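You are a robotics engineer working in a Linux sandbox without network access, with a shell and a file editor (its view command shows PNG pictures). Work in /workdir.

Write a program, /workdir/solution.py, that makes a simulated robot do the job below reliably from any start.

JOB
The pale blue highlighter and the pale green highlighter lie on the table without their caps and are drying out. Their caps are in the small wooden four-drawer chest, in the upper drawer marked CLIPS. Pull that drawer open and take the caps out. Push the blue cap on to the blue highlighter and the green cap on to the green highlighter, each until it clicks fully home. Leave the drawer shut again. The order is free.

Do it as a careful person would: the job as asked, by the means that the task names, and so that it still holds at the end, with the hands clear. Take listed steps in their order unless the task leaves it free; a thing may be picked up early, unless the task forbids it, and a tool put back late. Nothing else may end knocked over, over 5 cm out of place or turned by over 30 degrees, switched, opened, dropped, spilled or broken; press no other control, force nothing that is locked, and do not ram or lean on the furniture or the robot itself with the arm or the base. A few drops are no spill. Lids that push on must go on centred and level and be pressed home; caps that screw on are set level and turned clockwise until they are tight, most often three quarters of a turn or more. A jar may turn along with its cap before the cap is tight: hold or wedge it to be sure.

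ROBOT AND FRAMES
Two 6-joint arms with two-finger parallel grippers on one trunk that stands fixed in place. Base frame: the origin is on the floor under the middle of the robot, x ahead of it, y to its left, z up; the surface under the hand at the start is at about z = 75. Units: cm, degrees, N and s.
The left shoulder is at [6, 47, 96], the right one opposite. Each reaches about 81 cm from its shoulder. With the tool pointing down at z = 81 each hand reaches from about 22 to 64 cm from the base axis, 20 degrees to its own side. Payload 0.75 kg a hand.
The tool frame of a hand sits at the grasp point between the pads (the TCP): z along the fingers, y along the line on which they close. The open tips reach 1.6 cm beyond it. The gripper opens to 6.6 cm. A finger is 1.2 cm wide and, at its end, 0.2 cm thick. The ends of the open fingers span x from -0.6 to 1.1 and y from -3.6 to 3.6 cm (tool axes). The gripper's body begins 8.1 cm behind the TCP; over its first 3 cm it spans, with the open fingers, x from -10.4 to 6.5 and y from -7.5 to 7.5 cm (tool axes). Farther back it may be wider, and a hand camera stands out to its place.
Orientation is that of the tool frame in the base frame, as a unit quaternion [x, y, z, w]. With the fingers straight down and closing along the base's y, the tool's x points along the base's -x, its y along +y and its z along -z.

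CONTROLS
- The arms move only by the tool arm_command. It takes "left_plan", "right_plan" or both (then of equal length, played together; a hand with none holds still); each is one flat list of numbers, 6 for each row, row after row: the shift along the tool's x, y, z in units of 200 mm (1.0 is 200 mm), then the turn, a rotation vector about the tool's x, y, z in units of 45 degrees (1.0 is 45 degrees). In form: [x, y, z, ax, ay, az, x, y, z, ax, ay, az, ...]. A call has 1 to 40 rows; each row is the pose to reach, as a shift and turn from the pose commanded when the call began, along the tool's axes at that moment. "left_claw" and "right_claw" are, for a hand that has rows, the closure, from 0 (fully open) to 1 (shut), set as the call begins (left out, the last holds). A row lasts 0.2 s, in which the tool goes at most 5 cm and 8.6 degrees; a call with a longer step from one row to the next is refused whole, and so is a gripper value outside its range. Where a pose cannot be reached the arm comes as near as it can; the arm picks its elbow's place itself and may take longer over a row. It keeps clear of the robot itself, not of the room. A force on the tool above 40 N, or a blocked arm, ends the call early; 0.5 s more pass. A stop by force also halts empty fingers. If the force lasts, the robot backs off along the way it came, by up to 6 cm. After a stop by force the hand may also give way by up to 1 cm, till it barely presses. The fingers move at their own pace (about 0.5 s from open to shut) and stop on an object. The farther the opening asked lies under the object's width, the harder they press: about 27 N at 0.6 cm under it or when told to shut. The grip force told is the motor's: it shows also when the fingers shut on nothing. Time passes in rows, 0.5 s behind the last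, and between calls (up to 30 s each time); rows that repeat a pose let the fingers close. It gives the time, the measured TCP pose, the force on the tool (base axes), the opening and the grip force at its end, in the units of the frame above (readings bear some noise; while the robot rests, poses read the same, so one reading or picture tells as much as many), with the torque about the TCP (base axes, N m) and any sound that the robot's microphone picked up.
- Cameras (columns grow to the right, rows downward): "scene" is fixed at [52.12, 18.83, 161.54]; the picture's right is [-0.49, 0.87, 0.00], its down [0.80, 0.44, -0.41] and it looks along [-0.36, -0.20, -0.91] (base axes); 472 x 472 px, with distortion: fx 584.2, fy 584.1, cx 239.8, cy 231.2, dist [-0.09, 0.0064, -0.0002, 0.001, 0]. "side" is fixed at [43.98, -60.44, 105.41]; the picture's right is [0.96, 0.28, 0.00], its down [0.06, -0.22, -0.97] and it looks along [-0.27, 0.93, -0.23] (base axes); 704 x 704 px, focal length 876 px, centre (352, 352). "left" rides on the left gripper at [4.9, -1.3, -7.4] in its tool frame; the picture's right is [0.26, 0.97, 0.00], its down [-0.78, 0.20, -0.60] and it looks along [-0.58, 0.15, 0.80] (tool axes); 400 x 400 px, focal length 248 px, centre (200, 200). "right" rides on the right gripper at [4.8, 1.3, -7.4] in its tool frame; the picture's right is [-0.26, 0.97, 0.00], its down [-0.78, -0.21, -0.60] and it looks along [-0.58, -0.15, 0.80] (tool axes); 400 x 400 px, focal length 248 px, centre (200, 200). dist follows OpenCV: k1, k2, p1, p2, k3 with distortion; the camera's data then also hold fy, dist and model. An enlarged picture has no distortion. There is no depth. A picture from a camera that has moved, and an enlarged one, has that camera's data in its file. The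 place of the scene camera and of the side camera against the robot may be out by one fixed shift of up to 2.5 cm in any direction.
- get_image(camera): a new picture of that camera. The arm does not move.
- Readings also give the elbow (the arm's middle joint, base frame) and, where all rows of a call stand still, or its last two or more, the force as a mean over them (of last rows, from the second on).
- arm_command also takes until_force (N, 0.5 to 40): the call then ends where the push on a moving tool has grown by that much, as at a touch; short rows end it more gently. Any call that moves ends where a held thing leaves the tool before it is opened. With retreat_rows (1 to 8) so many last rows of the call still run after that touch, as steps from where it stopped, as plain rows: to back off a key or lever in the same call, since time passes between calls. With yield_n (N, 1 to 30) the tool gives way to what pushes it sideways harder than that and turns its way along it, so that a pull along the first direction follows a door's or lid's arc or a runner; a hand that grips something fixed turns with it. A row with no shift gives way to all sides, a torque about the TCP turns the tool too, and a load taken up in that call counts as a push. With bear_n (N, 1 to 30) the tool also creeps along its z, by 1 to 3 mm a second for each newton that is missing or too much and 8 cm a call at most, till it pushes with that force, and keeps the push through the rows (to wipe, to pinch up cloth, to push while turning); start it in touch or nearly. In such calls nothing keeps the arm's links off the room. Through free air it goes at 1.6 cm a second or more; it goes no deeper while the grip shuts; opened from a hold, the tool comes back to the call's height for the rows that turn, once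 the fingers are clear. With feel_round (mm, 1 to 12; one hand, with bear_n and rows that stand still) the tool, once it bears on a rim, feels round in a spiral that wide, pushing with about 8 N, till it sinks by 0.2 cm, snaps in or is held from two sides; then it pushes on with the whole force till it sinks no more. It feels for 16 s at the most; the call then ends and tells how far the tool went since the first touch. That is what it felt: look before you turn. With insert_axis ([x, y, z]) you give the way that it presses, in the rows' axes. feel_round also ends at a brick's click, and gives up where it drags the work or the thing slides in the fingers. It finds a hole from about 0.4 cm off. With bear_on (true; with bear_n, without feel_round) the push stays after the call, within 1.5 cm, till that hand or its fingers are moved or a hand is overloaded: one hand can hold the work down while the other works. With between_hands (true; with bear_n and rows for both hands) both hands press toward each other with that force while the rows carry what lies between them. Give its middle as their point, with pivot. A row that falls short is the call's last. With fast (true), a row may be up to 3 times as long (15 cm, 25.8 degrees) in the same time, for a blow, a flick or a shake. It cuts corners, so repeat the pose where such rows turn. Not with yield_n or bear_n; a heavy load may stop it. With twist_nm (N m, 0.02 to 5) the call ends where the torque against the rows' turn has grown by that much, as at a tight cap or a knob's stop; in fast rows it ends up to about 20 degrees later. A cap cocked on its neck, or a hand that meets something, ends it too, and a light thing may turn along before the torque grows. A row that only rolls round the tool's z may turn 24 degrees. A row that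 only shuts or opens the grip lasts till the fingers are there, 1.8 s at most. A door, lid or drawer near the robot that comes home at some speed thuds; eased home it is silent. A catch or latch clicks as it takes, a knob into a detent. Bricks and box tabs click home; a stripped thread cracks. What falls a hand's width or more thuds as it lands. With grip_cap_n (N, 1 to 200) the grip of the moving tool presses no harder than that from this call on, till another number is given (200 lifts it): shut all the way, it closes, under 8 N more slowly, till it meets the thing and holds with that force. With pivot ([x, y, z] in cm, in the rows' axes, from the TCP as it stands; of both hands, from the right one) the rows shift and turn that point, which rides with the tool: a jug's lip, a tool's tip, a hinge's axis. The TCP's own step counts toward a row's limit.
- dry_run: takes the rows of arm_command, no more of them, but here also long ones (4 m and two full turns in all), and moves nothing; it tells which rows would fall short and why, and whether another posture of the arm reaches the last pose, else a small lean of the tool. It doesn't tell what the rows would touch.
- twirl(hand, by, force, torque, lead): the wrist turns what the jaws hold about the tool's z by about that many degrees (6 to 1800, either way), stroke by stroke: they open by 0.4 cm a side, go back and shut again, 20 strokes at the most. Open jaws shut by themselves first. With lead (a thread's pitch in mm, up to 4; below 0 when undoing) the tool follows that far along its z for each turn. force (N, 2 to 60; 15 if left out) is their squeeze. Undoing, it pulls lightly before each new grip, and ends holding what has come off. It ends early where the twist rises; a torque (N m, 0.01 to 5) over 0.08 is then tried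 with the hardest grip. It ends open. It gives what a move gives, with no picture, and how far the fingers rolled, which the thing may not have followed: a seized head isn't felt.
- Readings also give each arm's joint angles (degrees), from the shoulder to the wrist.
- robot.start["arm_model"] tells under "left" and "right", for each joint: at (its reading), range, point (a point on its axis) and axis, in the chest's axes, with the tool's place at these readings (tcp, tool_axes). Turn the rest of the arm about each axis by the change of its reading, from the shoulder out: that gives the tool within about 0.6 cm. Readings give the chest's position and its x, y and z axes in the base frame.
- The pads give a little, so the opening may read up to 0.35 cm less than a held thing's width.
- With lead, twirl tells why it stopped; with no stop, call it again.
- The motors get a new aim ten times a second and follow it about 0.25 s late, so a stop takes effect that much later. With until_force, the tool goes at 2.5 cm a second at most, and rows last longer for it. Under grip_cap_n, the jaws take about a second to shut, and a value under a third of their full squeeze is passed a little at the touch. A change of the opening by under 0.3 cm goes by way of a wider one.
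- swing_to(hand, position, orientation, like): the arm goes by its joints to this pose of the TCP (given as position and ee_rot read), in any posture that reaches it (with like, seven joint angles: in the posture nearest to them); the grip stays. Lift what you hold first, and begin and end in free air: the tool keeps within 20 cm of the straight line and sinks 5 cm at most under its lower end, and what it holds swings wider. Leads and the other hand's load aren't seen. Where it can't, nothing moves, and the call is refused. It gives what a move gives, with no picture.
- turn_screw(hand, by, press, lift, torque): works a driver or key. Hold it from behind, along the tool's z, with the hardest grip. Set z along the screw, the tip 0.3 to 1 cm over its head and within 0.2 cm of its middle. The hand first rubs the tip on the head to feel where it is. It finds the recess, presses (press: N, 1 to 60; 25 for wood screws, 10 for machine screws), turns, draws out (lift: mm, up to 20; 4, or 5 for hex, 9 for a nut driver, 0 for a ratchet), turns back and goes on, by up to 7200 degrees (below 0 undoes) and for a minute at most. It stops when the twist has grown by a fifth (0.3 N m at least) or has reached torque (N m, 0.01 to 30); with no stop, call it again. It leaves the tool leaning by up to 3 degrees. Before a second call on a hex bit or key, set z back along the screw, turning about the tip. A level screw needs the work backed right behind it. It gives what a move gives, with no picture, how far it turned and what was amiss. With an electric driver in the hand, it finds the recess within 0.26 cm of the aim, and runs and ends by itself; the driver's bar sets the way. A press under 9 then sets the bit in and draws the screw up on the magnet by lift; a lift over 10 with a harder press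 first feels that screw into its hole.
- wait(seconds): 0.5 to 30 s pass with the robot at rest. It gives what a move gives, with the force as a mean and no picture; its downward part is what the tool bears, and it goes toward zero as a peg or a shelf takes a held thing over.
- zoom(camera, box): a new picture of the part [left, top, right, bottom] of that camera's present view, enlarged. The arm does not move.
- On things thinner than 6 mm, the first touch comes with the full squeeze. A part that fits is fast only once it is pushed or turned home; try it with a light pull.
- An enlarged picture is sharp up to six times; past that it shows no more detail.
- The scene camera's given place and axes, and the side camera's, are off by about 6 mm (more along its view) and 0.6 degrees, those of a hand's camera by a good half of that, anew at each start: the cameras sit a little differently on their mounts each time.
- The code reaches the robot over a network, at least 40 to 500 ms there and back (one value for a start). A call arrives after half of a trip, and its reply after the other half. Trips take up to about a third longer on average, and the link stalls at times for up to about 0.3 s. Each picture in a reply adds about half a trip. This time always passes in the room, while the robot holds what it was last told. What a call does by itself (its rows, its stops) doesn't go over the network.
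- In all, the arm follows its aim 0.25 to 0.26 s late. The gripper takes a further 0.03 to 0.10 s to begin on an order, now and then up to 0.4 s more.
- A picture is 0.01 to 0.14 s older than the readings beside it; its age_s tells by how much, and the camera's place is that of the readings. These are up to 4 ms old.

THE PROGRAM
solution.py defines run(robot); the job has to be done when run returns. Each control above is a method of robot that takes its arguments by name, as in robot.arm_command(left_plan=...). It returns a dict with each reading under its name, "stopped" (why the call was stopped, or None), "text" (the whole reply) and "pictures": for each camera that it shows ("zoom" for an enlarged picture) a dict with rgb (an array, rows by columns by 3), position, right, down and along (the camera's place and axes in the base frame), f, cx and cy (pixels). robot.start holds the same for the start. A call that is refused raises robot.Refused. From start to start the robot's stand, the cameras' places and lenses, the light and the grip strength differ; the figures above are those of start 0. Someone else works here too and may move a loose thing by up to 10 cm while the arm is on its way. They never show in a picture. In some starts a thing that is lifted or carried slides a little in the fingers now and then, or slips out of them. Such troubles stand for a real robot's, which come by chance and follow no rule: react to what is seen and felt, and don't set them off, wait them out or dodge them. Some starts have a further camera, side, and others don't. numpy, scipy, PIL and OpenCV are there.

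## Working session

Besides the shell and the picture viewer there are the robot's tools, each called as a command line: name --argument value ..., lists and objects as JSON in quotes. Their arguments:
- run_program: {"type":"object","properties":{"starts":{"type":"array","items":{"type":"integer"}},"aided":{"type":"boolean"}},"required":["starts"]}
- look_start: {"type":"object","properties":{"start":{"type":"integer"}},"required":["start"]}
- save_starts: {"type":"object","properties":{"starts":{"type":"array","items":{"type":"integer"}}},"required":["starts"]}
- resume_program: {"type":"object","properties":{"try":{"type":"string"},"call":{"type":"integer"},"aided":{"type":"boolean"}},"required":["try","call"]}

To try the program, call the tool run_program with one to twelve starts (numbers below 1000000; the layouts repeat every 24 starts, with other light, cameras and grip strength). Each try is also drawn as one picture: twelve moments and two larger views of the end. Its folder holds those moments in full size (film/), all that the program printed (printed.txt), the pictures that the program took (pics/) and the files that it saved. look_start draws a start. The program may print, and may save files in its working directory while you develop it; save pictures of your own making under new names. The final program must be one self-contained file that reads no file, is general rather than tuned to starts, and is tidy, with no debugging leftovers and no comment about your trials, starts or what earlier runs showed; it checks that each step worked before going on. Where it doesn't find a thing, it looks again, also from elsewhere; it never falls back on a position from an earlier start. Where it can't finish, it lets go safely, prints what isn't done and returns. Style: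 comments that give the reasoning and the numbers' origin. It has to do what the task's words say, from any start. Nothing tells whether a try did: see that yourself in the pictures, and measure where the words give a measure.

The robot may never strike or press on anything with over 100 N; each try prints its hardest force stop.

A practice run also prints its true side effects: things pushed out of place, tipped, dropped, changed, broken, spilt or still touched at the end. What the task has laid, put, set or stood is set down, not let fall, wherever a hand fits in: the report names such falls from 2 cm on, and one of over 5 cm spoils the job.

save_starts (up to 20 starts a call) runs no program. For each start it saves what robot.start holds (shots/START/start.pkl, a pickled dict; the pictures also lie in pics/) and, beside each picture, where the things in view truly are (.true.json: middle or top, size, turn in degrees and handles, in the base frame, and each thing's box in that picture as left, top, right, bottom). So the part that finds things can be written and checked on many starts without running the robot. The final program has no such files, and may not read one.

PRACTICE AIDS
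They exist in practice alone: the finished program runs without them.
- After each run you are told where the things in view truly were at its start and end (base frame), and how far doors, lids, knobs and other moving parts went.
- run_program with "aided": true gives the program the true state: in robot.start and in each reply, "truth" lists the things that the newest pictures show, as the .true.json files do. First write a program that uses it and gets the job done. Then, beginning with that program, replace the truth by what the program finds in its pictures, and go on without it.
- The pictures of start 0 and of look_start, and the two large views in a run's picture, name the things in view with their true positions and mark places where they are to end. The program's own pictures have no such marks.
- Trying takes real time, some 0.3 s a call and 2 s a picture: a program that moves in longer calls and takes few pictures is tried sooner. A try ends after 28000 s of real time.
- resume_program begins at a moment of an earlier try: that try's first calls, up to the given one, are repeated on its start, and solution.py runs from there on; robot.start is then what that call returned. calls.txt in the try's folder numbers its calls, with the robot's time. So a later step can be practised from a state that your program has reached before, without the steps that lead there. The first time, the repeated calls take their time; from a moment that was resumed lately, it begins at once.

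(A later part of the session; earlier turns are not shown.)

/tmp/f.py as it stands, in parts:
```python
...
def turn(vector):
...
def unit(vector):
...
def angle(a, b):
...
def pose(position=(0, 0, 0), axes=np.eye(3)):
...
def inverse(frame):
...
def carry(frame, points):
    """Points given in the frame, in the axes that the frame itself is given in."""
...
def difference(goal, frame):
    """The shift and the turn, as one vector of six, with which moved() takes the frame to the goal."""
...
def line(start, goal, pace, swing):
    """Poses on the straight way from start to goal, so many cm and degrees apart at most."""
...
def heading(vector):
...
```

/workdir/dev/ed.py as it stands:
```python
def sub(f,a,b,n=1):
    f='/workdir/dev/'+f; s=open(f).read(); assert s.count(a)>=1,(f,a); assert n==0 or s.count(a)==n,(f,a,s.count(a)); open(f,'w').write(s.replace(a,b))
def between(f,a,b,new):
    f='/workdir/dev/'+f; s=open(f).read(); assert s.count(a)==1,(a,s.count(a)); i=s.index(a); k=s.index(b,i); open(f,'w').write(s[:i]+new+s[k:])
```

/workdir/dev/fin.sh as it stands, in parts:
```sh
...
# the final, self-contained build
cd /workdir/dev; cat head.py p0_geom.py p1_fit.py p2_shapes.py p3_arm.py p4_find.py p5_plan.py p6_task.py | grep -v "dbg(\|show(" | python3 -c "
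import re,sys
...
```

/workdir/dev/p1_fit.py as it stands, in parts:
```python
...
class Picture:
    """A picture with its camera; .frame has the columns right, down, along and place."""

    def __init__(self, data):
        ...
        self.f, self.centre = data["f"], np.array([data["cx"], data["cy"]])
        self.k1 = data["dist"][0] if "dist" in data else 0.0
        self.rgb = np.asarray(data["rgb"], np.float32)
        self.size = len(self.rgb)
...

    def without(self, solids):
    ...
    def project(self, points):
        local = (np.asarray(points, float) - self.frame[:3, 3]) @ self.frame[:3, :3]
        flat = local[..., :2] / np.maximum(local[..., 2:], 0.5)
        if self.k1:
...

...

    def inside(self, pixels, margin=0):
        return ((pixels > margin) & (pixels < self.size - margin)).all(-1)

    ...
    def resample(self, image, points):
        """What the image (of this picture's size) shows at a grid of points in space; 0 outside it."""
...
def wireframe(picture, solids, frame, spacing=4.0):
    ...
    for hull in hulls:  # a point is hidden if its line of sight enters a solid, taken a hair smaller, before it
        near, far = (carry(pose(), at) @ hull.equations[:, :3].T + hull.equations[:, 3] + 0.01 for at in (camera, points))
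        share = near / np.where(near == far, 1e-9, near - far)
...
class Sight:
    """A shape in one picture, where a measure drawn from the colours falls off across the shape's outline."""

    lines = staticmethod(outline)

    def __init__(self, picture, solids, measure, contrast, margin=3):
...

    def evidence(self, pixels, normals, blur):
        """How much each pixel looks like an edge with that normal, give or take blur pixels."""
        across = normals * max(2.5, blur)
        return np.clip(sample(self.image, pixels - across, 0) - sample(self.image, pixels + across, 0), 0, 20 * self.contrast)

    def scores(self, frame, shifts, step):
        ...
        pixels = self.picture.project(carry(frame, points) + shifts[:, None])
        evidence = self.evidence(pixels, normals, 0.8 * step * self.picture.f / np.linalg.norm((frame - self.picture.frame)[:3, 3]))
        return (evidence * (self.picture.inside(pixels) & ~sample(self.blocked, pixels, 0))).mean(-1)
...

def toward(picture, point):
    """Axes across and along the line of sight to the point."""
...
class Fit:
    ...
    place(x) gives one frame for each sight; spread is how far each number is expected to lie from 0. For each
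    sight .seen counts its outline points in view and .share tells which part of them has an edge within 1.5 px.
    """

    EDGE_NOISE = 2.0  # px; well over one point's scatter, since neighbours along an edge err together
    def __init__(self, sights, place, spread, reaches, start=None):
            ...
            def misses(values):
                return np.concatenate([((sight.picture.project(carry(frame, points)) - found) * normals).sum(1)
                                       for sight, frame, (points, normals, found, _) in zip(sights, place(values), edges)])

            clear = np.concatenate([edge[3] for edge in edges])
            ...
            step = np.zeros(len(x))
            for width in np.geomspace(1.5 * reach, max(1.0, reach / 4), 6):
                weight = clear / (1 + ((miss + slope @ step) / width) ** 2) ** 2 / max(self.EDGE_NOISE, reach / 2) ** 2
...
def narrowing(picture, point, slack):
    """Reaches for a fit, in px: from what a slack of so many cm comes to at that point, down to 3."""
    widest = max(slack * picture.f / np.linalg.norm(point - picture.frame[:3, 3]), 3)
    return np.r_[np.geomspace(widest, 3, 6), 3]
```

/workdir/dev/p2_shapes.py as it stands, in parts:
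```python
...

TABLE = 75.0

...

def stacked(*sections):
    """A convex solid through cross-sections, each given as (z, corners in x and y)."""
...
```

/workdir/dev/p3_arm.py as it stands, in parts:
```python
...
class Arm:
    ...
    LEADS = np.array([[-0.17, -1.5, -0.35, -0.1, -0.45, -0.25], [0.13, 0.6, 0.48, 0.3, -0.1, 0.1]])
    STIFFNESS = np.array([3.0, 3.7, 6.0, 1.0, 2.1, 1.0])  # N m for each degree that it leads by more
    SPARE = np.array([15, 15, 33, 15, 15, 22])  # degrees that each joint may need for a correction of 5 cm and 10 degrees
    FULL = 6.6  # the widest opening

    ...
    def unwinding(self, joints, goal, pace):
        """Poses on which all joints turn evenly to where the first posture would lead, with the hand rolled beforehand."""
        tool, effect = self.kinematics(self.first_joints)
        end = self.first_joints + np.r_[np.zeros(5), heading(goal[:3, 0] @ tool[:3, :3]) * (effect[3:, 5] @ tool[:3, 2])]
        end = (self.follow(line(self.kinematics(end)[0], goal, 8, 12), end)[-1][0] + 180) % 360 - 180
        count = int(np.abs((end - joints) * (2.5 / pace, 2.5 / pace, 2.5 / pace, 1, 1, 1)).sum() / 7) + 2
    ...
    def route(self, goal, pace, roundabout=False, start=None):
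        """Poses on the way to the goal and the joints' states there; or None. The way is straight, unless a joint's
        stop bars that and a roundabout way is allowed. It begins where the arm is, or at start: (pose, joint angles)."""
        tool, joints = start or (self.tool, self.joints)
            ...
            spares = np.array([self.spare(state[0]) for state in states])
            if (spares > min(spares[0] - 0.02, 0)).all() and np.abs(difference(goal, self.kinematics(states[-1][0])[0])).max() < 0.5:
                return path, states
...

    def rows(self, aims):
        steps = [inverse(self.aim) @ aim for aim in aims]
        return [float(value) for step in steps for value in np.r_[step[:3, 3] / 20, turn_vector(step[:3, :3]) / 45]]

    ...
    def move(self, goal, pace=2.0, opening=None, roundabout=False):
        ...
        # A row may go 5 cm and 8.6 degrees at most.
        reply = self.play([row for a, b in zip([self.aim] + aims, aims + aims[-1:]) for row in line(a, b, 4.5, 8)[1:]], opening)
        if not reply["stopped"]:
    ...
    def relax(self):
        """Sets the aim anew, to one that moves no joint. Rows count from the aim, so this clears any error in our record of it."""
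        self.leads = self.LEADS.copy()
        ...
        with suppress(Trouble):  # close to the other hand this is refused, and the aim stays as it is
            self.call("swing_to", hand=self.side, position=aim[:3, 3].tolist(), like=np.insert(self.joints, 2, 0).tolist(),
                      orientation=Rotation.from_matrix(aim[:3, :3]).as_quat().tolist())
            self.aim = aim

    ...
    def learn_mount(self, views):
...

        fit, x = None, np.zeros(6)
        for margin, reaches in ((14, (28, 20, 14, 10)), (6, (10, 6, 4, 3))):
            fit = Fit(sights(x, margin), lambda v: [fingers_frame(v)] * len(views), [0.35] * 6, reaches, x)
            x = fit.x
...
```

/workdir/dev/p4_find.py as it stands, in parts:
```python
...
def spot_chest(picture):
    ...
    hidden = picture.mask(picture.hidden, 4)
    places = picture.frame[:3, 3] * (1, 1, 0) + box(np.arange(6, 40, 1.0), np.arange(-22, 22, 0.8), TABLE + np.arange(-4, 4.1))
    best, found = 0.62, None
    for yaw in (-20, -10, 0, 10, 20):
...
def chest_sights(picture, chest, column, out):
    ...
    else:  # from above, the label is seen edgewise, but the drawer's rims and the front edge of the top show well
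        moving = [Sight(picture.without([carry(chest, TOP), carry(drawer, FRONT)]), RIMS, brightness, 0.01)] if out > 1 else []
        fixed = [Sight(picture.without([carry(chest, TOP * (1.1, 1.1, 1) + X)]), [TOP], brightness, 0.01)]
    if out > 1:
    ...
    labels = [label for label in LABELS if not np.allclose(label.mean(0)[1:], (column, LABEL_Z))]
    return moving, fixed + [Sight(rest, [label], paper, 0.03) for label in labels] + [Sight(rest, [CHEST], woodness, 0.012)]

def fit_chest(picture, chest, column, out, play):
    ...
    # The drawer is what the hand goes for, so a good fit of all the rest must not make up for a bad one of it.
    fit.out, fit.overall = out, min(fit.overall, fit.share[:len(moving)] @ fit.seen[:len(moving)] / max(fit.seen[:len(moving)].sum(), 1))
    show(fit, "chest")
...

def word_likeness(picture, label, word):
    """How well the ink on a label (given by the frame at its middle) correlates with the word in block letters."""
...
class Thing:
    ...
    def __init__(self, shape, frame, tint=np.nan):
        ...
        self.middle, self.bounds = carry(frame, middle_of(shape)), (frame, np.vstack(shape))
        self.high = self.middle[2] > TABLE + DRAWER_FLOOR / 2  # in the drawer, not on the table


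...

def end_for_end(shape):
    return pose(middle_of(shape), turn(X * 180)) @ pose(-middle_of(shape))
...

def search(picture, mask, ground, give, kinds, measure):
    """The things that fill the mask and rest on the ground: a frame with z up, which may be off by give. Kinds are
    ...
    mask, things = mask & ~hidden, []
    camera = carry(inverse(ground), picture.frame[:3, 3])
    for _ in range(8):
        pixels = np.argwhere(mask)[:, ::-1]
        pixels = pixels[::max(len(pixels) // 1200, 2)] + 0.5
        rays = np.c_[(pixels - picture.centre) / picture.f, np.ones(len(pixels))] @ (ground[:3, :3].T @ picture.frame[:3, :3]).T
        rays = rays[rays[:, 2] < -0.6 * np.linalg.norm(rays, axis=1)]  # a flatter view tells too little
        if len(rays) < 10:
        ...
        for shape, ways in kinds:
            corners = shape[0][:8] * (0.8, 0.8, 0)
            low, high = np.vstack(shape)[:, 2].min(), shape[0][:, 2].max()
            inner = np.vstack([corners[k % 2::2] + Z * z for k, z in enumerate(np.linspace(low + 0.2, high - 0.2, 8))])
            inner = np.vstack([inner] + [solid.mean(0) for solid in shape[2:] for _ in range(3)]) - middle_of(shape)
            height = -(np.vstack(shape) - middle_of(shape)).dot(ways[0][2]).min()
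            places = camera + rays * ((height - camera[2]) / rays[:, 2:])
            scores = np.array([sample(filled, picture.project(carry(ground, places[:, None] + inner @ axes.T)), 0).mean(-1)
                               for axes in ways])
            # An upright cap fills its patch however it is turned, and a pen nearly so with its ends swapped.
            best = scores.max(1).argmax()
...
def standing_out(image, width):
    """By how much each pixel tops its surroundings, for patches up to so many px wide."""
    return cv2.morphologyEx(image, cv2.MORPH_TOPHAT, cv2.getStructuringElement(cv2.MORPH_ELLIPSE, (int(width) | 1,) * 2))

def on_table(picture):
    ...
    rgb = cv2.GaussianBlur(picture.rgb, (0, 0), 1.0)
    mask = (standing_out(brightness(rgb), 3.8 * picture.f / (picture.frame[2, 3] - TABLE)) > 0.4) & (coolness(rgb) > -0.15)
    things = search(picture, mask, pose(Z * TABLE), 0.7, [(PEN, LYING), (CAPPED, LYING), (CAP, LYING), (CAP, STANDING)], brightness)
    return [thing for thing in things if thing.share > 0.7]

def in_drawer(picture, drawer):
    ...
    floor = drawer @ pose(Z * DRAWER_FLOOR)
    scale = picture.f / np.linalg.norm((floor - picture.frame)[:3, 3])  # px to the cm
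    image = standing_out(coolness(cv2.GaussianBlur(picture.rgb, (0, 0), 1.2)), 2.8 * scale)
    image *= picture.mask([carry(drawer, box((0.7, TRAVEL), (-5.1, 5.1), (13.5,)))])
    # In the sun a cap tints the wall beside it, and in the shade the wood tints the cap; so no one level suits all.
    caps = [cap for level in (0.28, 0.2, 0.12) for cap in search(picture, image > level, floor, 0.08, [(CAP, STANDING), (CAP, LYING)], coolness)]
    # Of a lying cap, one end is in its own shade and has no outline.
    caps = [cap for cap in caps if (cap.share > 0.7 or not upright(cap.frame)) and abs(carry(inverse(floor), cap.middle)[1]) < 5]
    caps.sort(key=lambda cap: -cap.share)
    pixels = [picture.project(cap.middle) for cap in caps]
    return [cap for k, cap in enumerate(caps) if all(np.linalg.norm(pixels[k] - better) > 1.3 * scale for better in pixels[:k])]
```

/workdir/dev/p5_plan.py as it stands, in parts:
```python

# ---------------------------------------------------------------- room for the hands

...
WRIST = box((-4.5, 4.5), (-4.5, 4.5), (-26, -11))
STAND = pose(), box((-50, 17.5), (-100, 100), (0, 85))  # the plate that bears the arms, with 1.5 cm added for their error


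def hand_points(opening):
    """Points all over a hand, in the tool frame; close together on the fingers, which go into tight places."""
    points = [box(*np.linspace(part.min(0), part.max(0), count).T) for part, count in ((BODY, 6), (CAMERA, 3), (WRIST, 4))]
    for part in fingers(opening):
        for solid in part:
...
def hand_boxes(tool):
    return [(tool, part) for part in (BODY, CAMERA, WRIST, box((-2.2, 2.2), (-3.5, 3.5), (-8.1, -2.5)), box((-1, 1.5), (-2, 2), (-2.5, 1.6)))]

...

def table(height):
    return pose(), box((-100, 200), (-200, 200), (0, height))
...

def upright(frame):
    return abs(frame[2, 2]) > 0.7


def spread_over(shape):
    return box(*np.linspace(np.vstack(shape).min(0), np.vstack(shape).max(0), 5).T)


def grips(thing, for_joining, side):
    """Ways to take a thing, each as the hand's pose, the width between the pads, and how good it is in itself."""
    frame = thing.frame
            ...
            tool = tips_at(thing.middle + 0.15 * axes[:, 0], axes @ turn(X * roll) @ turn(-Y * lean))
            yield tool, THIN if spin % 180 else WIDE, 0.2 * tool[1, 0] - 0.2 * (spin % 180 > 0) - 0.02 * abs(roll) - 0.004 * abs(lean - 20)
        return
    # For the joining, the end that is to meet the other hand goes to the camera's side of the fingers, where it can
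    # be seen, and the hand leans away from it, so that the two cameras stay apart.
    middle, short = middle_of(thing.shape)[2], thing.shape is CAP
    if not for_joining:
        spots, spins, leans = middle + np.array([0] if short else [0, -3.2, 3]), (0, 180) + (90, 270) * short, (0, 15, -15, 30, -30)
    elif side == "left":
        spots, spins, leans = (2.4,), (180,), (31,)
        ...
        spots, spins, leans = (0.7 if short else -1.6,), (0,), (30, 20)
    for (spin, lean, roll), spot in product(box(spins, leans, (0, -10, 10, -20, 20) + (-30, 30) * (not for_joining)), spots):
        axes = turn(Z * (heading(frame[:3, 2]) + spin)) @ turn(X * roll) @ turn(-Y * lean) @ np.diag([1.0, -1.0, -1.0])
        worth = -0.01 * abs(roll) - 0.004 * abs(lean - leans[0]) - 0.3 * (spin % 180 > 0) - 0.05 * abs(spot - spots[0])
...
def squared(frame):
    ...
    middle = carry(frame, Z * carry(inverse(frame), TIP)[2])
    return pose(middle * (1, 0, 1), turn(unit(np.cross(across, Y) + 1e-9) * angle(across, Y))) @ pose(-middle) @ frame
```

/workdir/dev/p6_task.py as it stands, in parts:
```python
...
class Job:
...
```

```bash
cd /workdir/dev; cat > head.py <<'E'
"""Caps two highlighters with the caps from the drawer marked CLIPS, lays them back and shuts the drawer.

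The left hand finds the chest, reads its labels, pulls the drawer open and takes a cap; the right hand takes the pen
of that colour. The hands meet low over the table, lead the nib into the cap and press till it snaps.

The arms read their poses up to 2 cm and 6 degrees off, and their forces 10 N or more, while the nib has 2 mm of play.
So every place comes from the hands' own cameras, from ever nearer, by laying known shapes on the edges in their
pictures. A step that does not work out raises Trouble, and the job goes on from how things are found to be then.
"""

E
cat > /tmp/e1.py <<'E'
from ed import *
f='p1_fit.py'
sub(f,'''        self.k1 = data["dist"][0] if "dist" in data else 0.0\n''','')
sub(f,'''    """A picture with its camera; .frame has the columns right, down, along and place."""''','''    """A picture of a hand's camera, which has no distortion; .frame has the columns right, down, along and place."""''')
between(f,'''        flat = local[..., :2] / np.maximum''','''    def inside(''','''        return local[..., :2] / np.maximum(local[..., 2:], 0.5) * self.f + self.centre

    def scale(self, point):
        """How many px a cm comes to at that point."""
        return self.f / np.linalg.norm(point - self.frame[:3, 3])

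''')
sub(f,'''        near, far = (carry(pose(), at) @ hull.equations[:, :3].T + hull.equations[:, 3] + 0.01 for at in (camera, points))''',
'''        near, far = (at @ hull.equations[:, :3].T + hull.equations[:, 3] + 0.01 for at in (camera, points))''')
sub(f,'''    """A shape in one picture, where a measure drawn from the colours falls off across the shape's outline."""''',
'''    """A shape in one picture, where a measure drawn from the colours falls off across the shape's outline.

    A fall counts as an edge from contrast (per px) on; that is set a little above the grain of that measure.
    """''')
sub(f,'''        return np.clip(sample(self.image, pixels - across, 0) - sample(self.image, pixels + across, 0), 0, 20 * self.contrast)''',
'''        fall = sample(self.image, pixels - across, 0) - sample(self.image, pixels + across, 0)
        return np.clip(fall, 0, 20 * self.contrast)''')
sub(f,'''        evidence = self.evidence(pixels, normals, 0.8 * step * self.picture.f / np.linalg.norm((frame - self.picture.frame)[:3, 3]))''',
'''        evidence = self.evidence(pixels, normals, 0.8 * step * self.picture.scale(frame[:3, 3]))''')
between(f,'''    def evidence(self, pixels, normals, blur):
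        size = int''','''def toward(''','''    def edge_maps(self, size):
        """For each of 12 directions, the edges that face that way, widened by size px; weak ones count nearly fully."""
        down, right = np.gradient([cv2.GaussianBlur(image, (0, 0), 0.8) for image in self.image], axis=(1, 2))
        whole, maps = np.sqrt((right ** 2 + down ** 2).sum(0)) + 1e-9, []
        for way in np.arange(12) * np.pi / 12:
            part = np.linalg.norm(right * np.cos(way) + down * np.sin(way), axis=0)
            edges = ((part / whole) ** 8 * whole ** 2 / (whole ** 2 + 0.025 ** 2)).astype(np.float32)
            maps.append(cv2.GaussianBlur(cv2.dilate(edges, np.ones((size // 2 * 2 + 1,) * 2)), (0, 0), size / 2))
        return np.array(maps)

    def evidence(self, pixels, normals, blur):
        size = int(np.clip(round(blur), 1, 6))
        if size not in self.maps:
            self.maps[size] = self.edge_maps(size)
        column, row = np.clip(pixels, 0, self.picture.size - 1).astype(int).transpose(2, 0, 1)
        way = np.round(np.arctan2(normals[:, 1], normals[:, 0]) * 12 / np.pi).astype(int) % 12
        return self.maps[size][way, row, column] - 0.15  # a point in view with no edge at it counts against


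''')
sub(f,'''                return np.concatenate([((sight.picture.project(carry(frame, points)) - found) * normals).sum(1)
                                       for sight, frame, (points, normals, found, _) in zip(sights, place(values), edges)])''',
'''                return np.concatenate([
                    ((sight.picture.project(carry(frame, points)) - found) * normals).sum(1)
                    for sight, frame, (points, normals, found, _) in zip(sights, place(values), edges)])''')
sub(f,'''    sight .seen counts its outline points in view and .share tells which part of them has an edge within 1.5 px.
''','''    sight .seen counts its outline points in view and .share tells which part of them has an edge within 1.5 px.
    That share is the test of every find: a right fit has 0.8 or more, less where shade or glare takes an edge away.
''')
sub(f,'''            for width in np.geomspace(1.5 * reach, max(1.0, reach / 4), 6):''','''            for width in np.geomspace(1.5 * reach, max(1.0, reach / 4), 6):  # stray edges lose their weight by and by''')
sub(f,'''    widest = max(slack * picture.f / np.linalg.norm(point - picture.frame[:3, 3]), 3)
    return np.r_[np.geomspace(widest, 3, 6), 3]''','''    return np.r_[np.geomspace(max(slack * picture.scale(point), 3), 3, 6), 3]''')

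f='p2_shapes.py'
sub(f,'''TABLE = 75.0''','''TABLE = 75.0  # as the robot's data give it''')
sub(f,'''def stacked(''','''def cube(half):
    return box(*[(-half, half)] * 3)


def stacked(''')

f='p3_arm.py'
sub(f,'''    STIFFNESS = np.array([3.0, 3.7, 6.0, 1.0, 2.1, 1.0])  # N m for each degree that it leads by more
    SPARE = np.array([15, 15, 33, 15, 15, 22])  # degrees that each joint may need for a correction of 5 cm and 10 degrees
''','''    # N m for each degree that a joint's aim leads by more: the slope of the motor's torque over that lead.
    STIFFNESS = np.array([3.0, 3.7, 6.0, 1.0, 2.1, 1.0])
    # Degrees that each joint may need for a correction of 5 cm and 10 degrees.
    SPARE = np.array([15, 15, 33, 15, 15, 22])
''')
sub(f,'''        """Poses on which all joints turn evenly to where the first posture would lead, with the hand rolled beforehand."""
        tool, effect = self.kinematics(self.first_joints)
        end = self.first_joints + np.r_[np.zeros(5), heading(goal[:3, 0] @ tool[:3, :3]) * (effect[3:, 5] @ tool[:3, 2])]
''','''        """Poses on which all joints turn evenly to the goal, ending in the posture in which the arm would get there
        from its first one if it rolled the hand beforehand."""
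        tool, effect = self.kinematics(self.first_joints)
        roll = heading(goal[:3, 0] @ tool[:3, :3]) * (effect[3:, 5] @ tool[:3, 2])
        end = self.first_joints + np.r_[np.zeros(5), roll]
''')
sub(f,'''        stop bars that and a roundabout way is allowed. It begins where the arm is, or at start: (pose, joint angles)."""''',
'''        stop bars that and a roundabout way is allowed. It begins where the arm is, or at start: (pose, joints)."""''')
sub(f,'''            if (spares > min(spares[0] - 0.02, 0)).all() and np.abs(difference(goal, self.kinematics(states[-1][0])[0])).max() < 0.5:''',
'''            miss = difference(goal, self.kinematics(states[-1][0])[0])
            if (spares > min(spares[0] - 0.02, 0)).all() and np.abs(miss).max() < 0.5:''')
sub(f,'''    def rows(self, aims):
''','''    def rows(self, aims):
        """The poses as the robot wants them: from the present aim, in units of 20 cm and 45 degrees."""
''')
sub(f,'''        reply = self.play([row for a, b in zip([self.aim] + aims, aims + aims[-1:]) for row in line(a, b, 4.5, 8)[1:]], opening)''',
'''        rows = [row for a, b in zip([self.aim] + aims, aims + aims[-1:]) for row in line(a, b, 4.5, 8)[1:]]
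        reply = self.play(rows, opening)''')
sub(f,'''        """Sets the aim anew, to one that moves no joint. Rows count from the aim, so this clears any error in our record of it."""''',
'''        """Sets an aim that moves no joint. Rows count from the aim, so this clears any error in our record of it."""''')
sub(f,'''            self.call("swing_to", hand=self.side, position=aim[:3, 3].tolist(), like=np.insert(self.joints, 2, 0).tolist(),
                      orientation=Rotation.from_matrix(aim[:3, :3]).as_quat().tolist())''',
'''            self.call("swing_to", hand=self.side, position=aim[:3, 3].tolist(),
                      orientation=Rotation.from_matrix(aim[:3, :3]).as_quat().tolist(),
                      like=np.insert(self.joints, 2, 0).tolist())''')
sub(f,'''        fit, x = None, np.zeros(6)
        for margin, reaches in ((14, (28, 20, 14, 10)), (6, (10, 6, 4, 3))):
''','''        x = np.zeros(6)
        for margin, reaches in ((14, (28, 20, 14, 10)), (6, (10, 6, 4, 3))):  # it is some 0.35 cm and degrees off
''')

f='p4_find.py'
sub(f,'''    places = picture.frame[:3, 3] * (1, 1, 0) + box(np.arange(6, 40, 1.0), np.arange(-22, 22, 0.8), TABLE + np.arange(-4, 4.1))
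''','''    ahead = box(np.arange(6, 40, 1.0), np.arange(-22, 22, 0.8), TABLE + np.arange(-4, 4.1))  # what the view takes in
    places = picture.frame[:3, 3] * (1, 1, 0) + ahead
''')
sub(f,'''        moving = [Sight(picture.without([carry(chest, TOP), carry(drawer, FRONT)]), RIMS, brightness, 0.01)] if out > 1 else []
''','''        between = picture.without([carry(chest, TOP), carry(drawer, FRONT)])
        moving = [Sight(between, RIMS, brightness, 0.01)] if out > 1 else []
''')
sub(f,'''    return moving, fixed + [Sight(rest, [label], paper, 0.03) for label in labels] + [Sight(rest, [CHEST], woodness, 0.012)]''',
'''    fixed += [Sight(rest, [label], paper, 0.03) for label in labels]
    return moving, fixed + [Sight(rest, [CHEST], woodness, 0.012)]''')
sub(f,'''    fit.out, fit.overall = out, min(fit.overall, fit.share[:len(moving)] @ fit.seen[:len(moving)] / max(fit.seen[:len(moving)].sum(), 1))''',
'''    share, seen = fit.share[:len(moving)], fit.seen[:len(moving)]
    fit.out, fit.overall = out, min(fit.overall, share @ seen / max(seen.sum(), 1))''')
between(f,'''def word_likeness(''','''# ------------------------------------------------------------''','''def typewritten(word):
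    """A picture of the word in block letters that all take up the same room, as on the labels."""
    letters = []
    for letter in word:
        cell = np.zeros((60, 70), np.uint8)
        cv2.putText(cell, letter, (20, 45), cv2.FONT_HERSHEY_SIMPLEX, 1.4, 255, 3)
        left, top, width, height = cv2.boundingRect(cell)
        margin = max(4, 14 - width // 2)
        cell = cell[top:top + height, left - margin:left + width + margin]
        letters.append(cv2.resize(cell, (20, 30), interpolation=cv2.INTER_AREA))
    return np.pad(np.hstack(letters), 4).astype(np.float32)


def word_likeness(picture, label, word):
    """How well the ink on a label (given by the frame at its middle) correlates with the word, at its best size."""
    ys, zs = np.meshgrid(np.linspace(2.2, -2.2, 132), np.linspace(0.56, -0.56, 34))  # 30 px to the cm
    sheet = picture.resample(brightness(picture.rgb), carry(label, np.stack([0 * ys, ys, zs], -1)))
    ink = cv2.GaussianBlur(cv2.morphologyEx(sheet, cv2.MORPH_BLACKHAT, np.ones((9, 9), np.uint8)), (0, 0), 1.5)
    written = typewritten(word)
    patterns = (cv2.GaussianBlur(cv2.resize(written, size, interpolation=cv2.INTER_AREA), (0, 0), 1.5)
                for size in product(range(70, 120, 2), range(20, 34, 2)))
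    return max(cv2.matchTemplate(ink, pattern, cv2.TM_CCOEFF_NORMED).max() for pattern in patterns)


''')
sub(f,'''        self.high = self.middle[2] > TABLE + DRAWER_FLOOR / 2  # in the drawer, not on the table
''','''        self.corners = carry(*self.bounds)
        self.high = self.middle[2] > TABLE + DRAWER_FLOOR / 2  # in the drawer, not on the table
''')
sub(f,'''def end_for_end(''','''def upright(frame):
    return abs(frame[2, 2]) > 0.7


def end_for_end(''')
sub(f,'''        rays = np.c_[(pixels - picture.centre) / picture.f, np.ones(len(pixels))] @ (ground[:3, :3].T @ picture.frame[:3, :3]).T
''','''        rays = np.c_[(pixels - picture.centre) / picture.f, np.ones(len(pixels))] @ view[:3, :3].T
''')
sub(f,'''    camera = carry(inverse(ground), picture.frame[:3, 3])
    for _ in range(8):''','''    view = inverse(ground) @ picture.frame
    camera = view[:3, 3]
    for _ in range(8):  # the best fit takes its patch out of the mask, and the next is sought in the rest''')
sub(f,'''            corners = shape[0][:8] * (0.8, 0.8, 0)
            low, high = np.vstack(shape)[:, 2].min(), shape[0][:, 2].max()
            inner = np.vstack([corners[k % 2::2] + Z * z for k, z in enumerate(np.linspace(low + 0.2, high - 0.2, 8))])
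            inner = np.vstack([inner] + [solid.mean(0) for solid in shape[2:] for _ in range(3)]) - middle_of(shape)
            height = -(np.vstack(shape) - middle_of(shape)).dot(ways[0][2]).min()
            places = camera + rays * ((height - camera[2]) / rays[:, 2:])
            scores = np.array([sample(filled, picture.project(carry(ground, places[:, None] + inner @ axes.T)), 0).mean(-1)
                               for axes in ways])
''','''            inner, height = inner_points(shape), -(np.vstack(shape) - middle_of(shape)).dot(ways[0][2]).min()
            places = camera + rays * ((height - camera[2]) / rays[:, 2:])
            placed = (carry(ground, places[:, None] + inner @ axes.T) for axes in ways)
            scores = np.array([sample(filled, picture.project(points), 0).mean(-1) for points in placed])
''')
sub(f,'''def search(''','''def inner_points(shape):
    """Points just inside a pen or cap, from its middle. Those in the nib count thrice: they tell the ends apart."""
    corners = shape[0][:8] * (0.8, 0.8, 0)
    levels = np.linspace(np.vstack(shape)[:, 2].min() + 0.2, shape[0][:, 2].max() - 0.2, 8)
    body = [corners[k % 2::2] + Z * z for k, z in enumerate(levels)]
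    return np.vstack(body + [solid.mean(0) for solid in shape[2:] for _ in range(3)]) - middle_of(shape)


def search(''')
sub(f,'''    return cv2.morphologyEx(image, cv2.MORPH_TOPHAT, cv2.getStructuringElement(cv2.MORPH_ELLIPSE, (int(width) | 1,) * 2))''',
'''    disc = cv2.getStructuringElement(cv2.MORPH_ELLIPSE, (int(width) | 1,) * 2)
    return cv2.morphologyEx(image, cv2.MORPH_TOPHAT, disc)''')
sub(f,'''    mask = (standing_out(brightness(rgb), 3.8 * picture.f / (picture.frame[2, 3] - TABLE)) > 0.4) & (coolness(rgb) > -0.15)
    things = search(picture, mask, pose(Z * TABLE), 0.7, [(PEN, LYING), (CAPPED, LYING), (CAP, LYING), (CAP, STANDING)], brightness)
    return [thing for thing in things if thing.share > 0.7]''','''    scale = picture.f / (picture.frame[2, 3] - TABLE)
    mask = (standing_out(brightness(rgb), 3.8 * scale) > 0.4) & (coolness(rgb) > -0.15)  # half as bright again, not red
    kinds = (PEN, LYING), (CAPPED, LYING), (CAP, LYING), (CAP, STANDING)
    return [thing for thing in search(picture, mask, pose(Z * TABLE), 0.7, kinds, brightness) if thing.share > 0.7]''')
sub(f,'''    scale = picture.f / np.linalg.norm((floor - picture.frame)[:3, 3])  # px to the cm
''','''    scale, kinds = picture.scale(floor[:3, 3]), ((CAP, STANDING), (CAP, LYING))
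''')
sub(f,'''    caps = [cap for level in (0.28, 0.2, 0.12) for cap in search(picture, image > level, floor, 0.08, [(CAP, STANDING), (CAP, LYING)], coolness)]
    # Of a lying cap, one end is in its own shade and has no outline.
    caps = [cap for cap in caps if (cap.share > 0.7 or not upright(cap.frame)) and abs(carry(inverse(floor), cap.middle)[1]) < 5]
''','''    caps = [cap for level in (0.28, 0.2, 0.12) for cap in search(picture, image > level, floor, 0.08, kinds, coolness)
            if abs(carry(inverse(floor), cap.middle)[1]) < 5]
    # Of a lying cap, one end is in its own shade and has no outline.
    caps = [cap for cap in caps if cap.share > 0.7 or not upright(cap.frame)]
''')
sub(f,'''    return [cap for k, cap in enumerate(caps) if all(np.linalg.norm(pixels[k] - better) > 1.3 * scale for better in pixels[:k])]''',
'''    return [cap for k, cap in enumerate(caps)
            if all(np.linalg.norm(pixels[k] - better) > 1.3 * scale for better in pixels[:k])]
''')

f='p5_plan.py'
sub(f,'''def upright(frame):
    return abs(frame[2, 2]) > 0.7


''','')
sub(f,'''STAND = pose(), box((-50, 17.5), (-100, 100), (0, 85))  # the plate that bears the arms, with 1.5 cm added for their error
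''','''FINGERS = box((-2.2, 2.2), (-3.5, 3.5), (-8.1, -2.5)), box((-1, 1.5), (-2, 2), (-2.5, 1.6))  # holding a pen or cap
STAND = pose(), box((-50, 17.5), (-100, 100), (0, 85))  # the plate that bears the arms, and 1.5 cm for their error
''')
sub(f,'''    points = [box(*np.linspace(part.min(0), part.max(0), count).T) for part, count in ((BODY, 6), (CAMERA, 3), (WRIST, 4))]
''','''    points = [spread_over([BODY], 6), spread_over([CAMERA], 3), spread_over([WRIST], 4)]
''')
sub(f,'''def spread_over(shape):
    return box(*np.linspace(np.vstack(shape).min(0), np.vstack(shape).max(0), 5).T)


''','')
sub(f,'''def hand_points(''','''def spread_over(shape, count=5):
    return box(*np.linspace(np.vstack(shape).min(0), np.vstack(shape).max(0), count).T)


def hand_points(''')
between(f,'''    return [(tool, part) for part in (BODY, CAMERA, WRIST, box''','''def table(''','''    return [(tool, part) for part in (BODY, CAMERA, WRIST, *FINGERS)]


def furniture(chest, column, out):
    """The chest and its drawer, as obstacles."""
    lower_knobs, knob = box((-2, 0), (-7, 7), (2.5, 4)), box((-2, 0), (-0.75, 0.75), (9.7, 11.3))
    on_top = box((2, 15), (-12.5, 12.5), (0, 17.5)), box((4.3, 15), (-12.5, 12.5), (0, 21))  # room for what stands there
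    walls = [box((0, 12), (5.1 * side, 5.5 * side), (7.8, 13.5)) for side in (-1, 1)]
    underside = box((0, 12), (-5.5, 5.5), (7.4, 7.6))  # not the floor itself, which the soft arm may brush
    drawer = chest @ pose((-out, column, 0))
    return ([(chest, part) for part in (CHEST, lower_knobs, *on_top)]
            + [(drawer, part) for part in (FRONT, knob, underside, *walls)])


''')
sub(f,'''            yield tool, THIN if spin % 180 else WIDE, 0.2 * tool[1, 0] - 0.2 * (spin % 180 > 0) - 0.02 * abs(roll) - 0.004 * abs(lean - 20)
''','''            worth = 0.2 * tool[1, 0] - 0.2 * (spin % 180 > 0) - 0.02 * abs(roll) - 0.004 * abs(lean - 20)
            yield tool, THIN if spin % 180 else WIDE, worth
''')
sub(f,'''    """Ways to take a thing, each as the hand's pose, the width between the pads, and how good it is in itself."""''',
'''    """Ways to take a thing, each as the hand's pose, the width between the pads, and how good it is in itself, which
    is reckoned in cm of room that it is worth."""''')
sub(f,'''    middle, short = middle_of(thing.shape)[2], thing.shape is CAP
    if not for_joining:
        spots, spins, leans = middle + np.array([0] if short else [0, -3.2, 3]), (0, 180) + (90, 270) * short, (0, 15, -15, 30, -30)
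''','''    short, rolls = thing.shape is CAP, (0, -10, 10, -20, 20)
    if not for_joining:
        spots = middle_of(thing.shape)[2] + np.array([0] if short else [0, -3.2, 3])
        spins, leans, rolls = (0, 180) + (90, 270) * short, (0, 15, -15, 30, -30), rolls + (-30, 30)
''')
sub(f,'''product(box(spins, leans, (0, -10, 10, -20, 20) + (-30, 30) * (not for_joining)), spots):''','''product(box(spins, leans, rolls), spots):''')
sub(f,'''        axes = turn(Z * (heading(frame[:3, 2]) + spin)) @ turn(X * roll) @ turn(-Y * lean) @ np.diag([1.0, -1.0, -1.0])''','''        axes = turn(Z * (heading(frame[:3, 2]) + spin)) @ turn(X * roll) @ turn(-Y * lean) @ turn(X * 180)''')
sub(f,'''    return pose(middle * (1, 0, 1), turn(unit(np.cross(across, Y) + 1e-9) * angle(across, Y))) @ pose(-middle) @ frame
''','''    return pose(middle * (1, 0, 1), turn(unit(np.cross(across, Y) + 1e-9) * angle(across, Y))) @ pose(-middle) @ frame


def yaw_between(frame, goal):
    """The turn about the vertical that makes a lying thing point as the goal does."""
    return Z * (heading(goal[:3, 2]) - heading(frame[:3, 2]))
''')
E
python3 -c "exec(open('/tmp/e1.py').read())"; for f in p[0-5]*.py; do awk -v f=$f 'length>120 && !/dbg\(|show\(/ {print substr(f,1,2)":"NR": "$0}' $f; done
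```

```text
p5:44:     on_top = box((2, 15), (-12.5, 12.5), (0, 17.5)), box((4.3, 15), (-12.5, 12.5), (0, 21))  # room for what stands there
```

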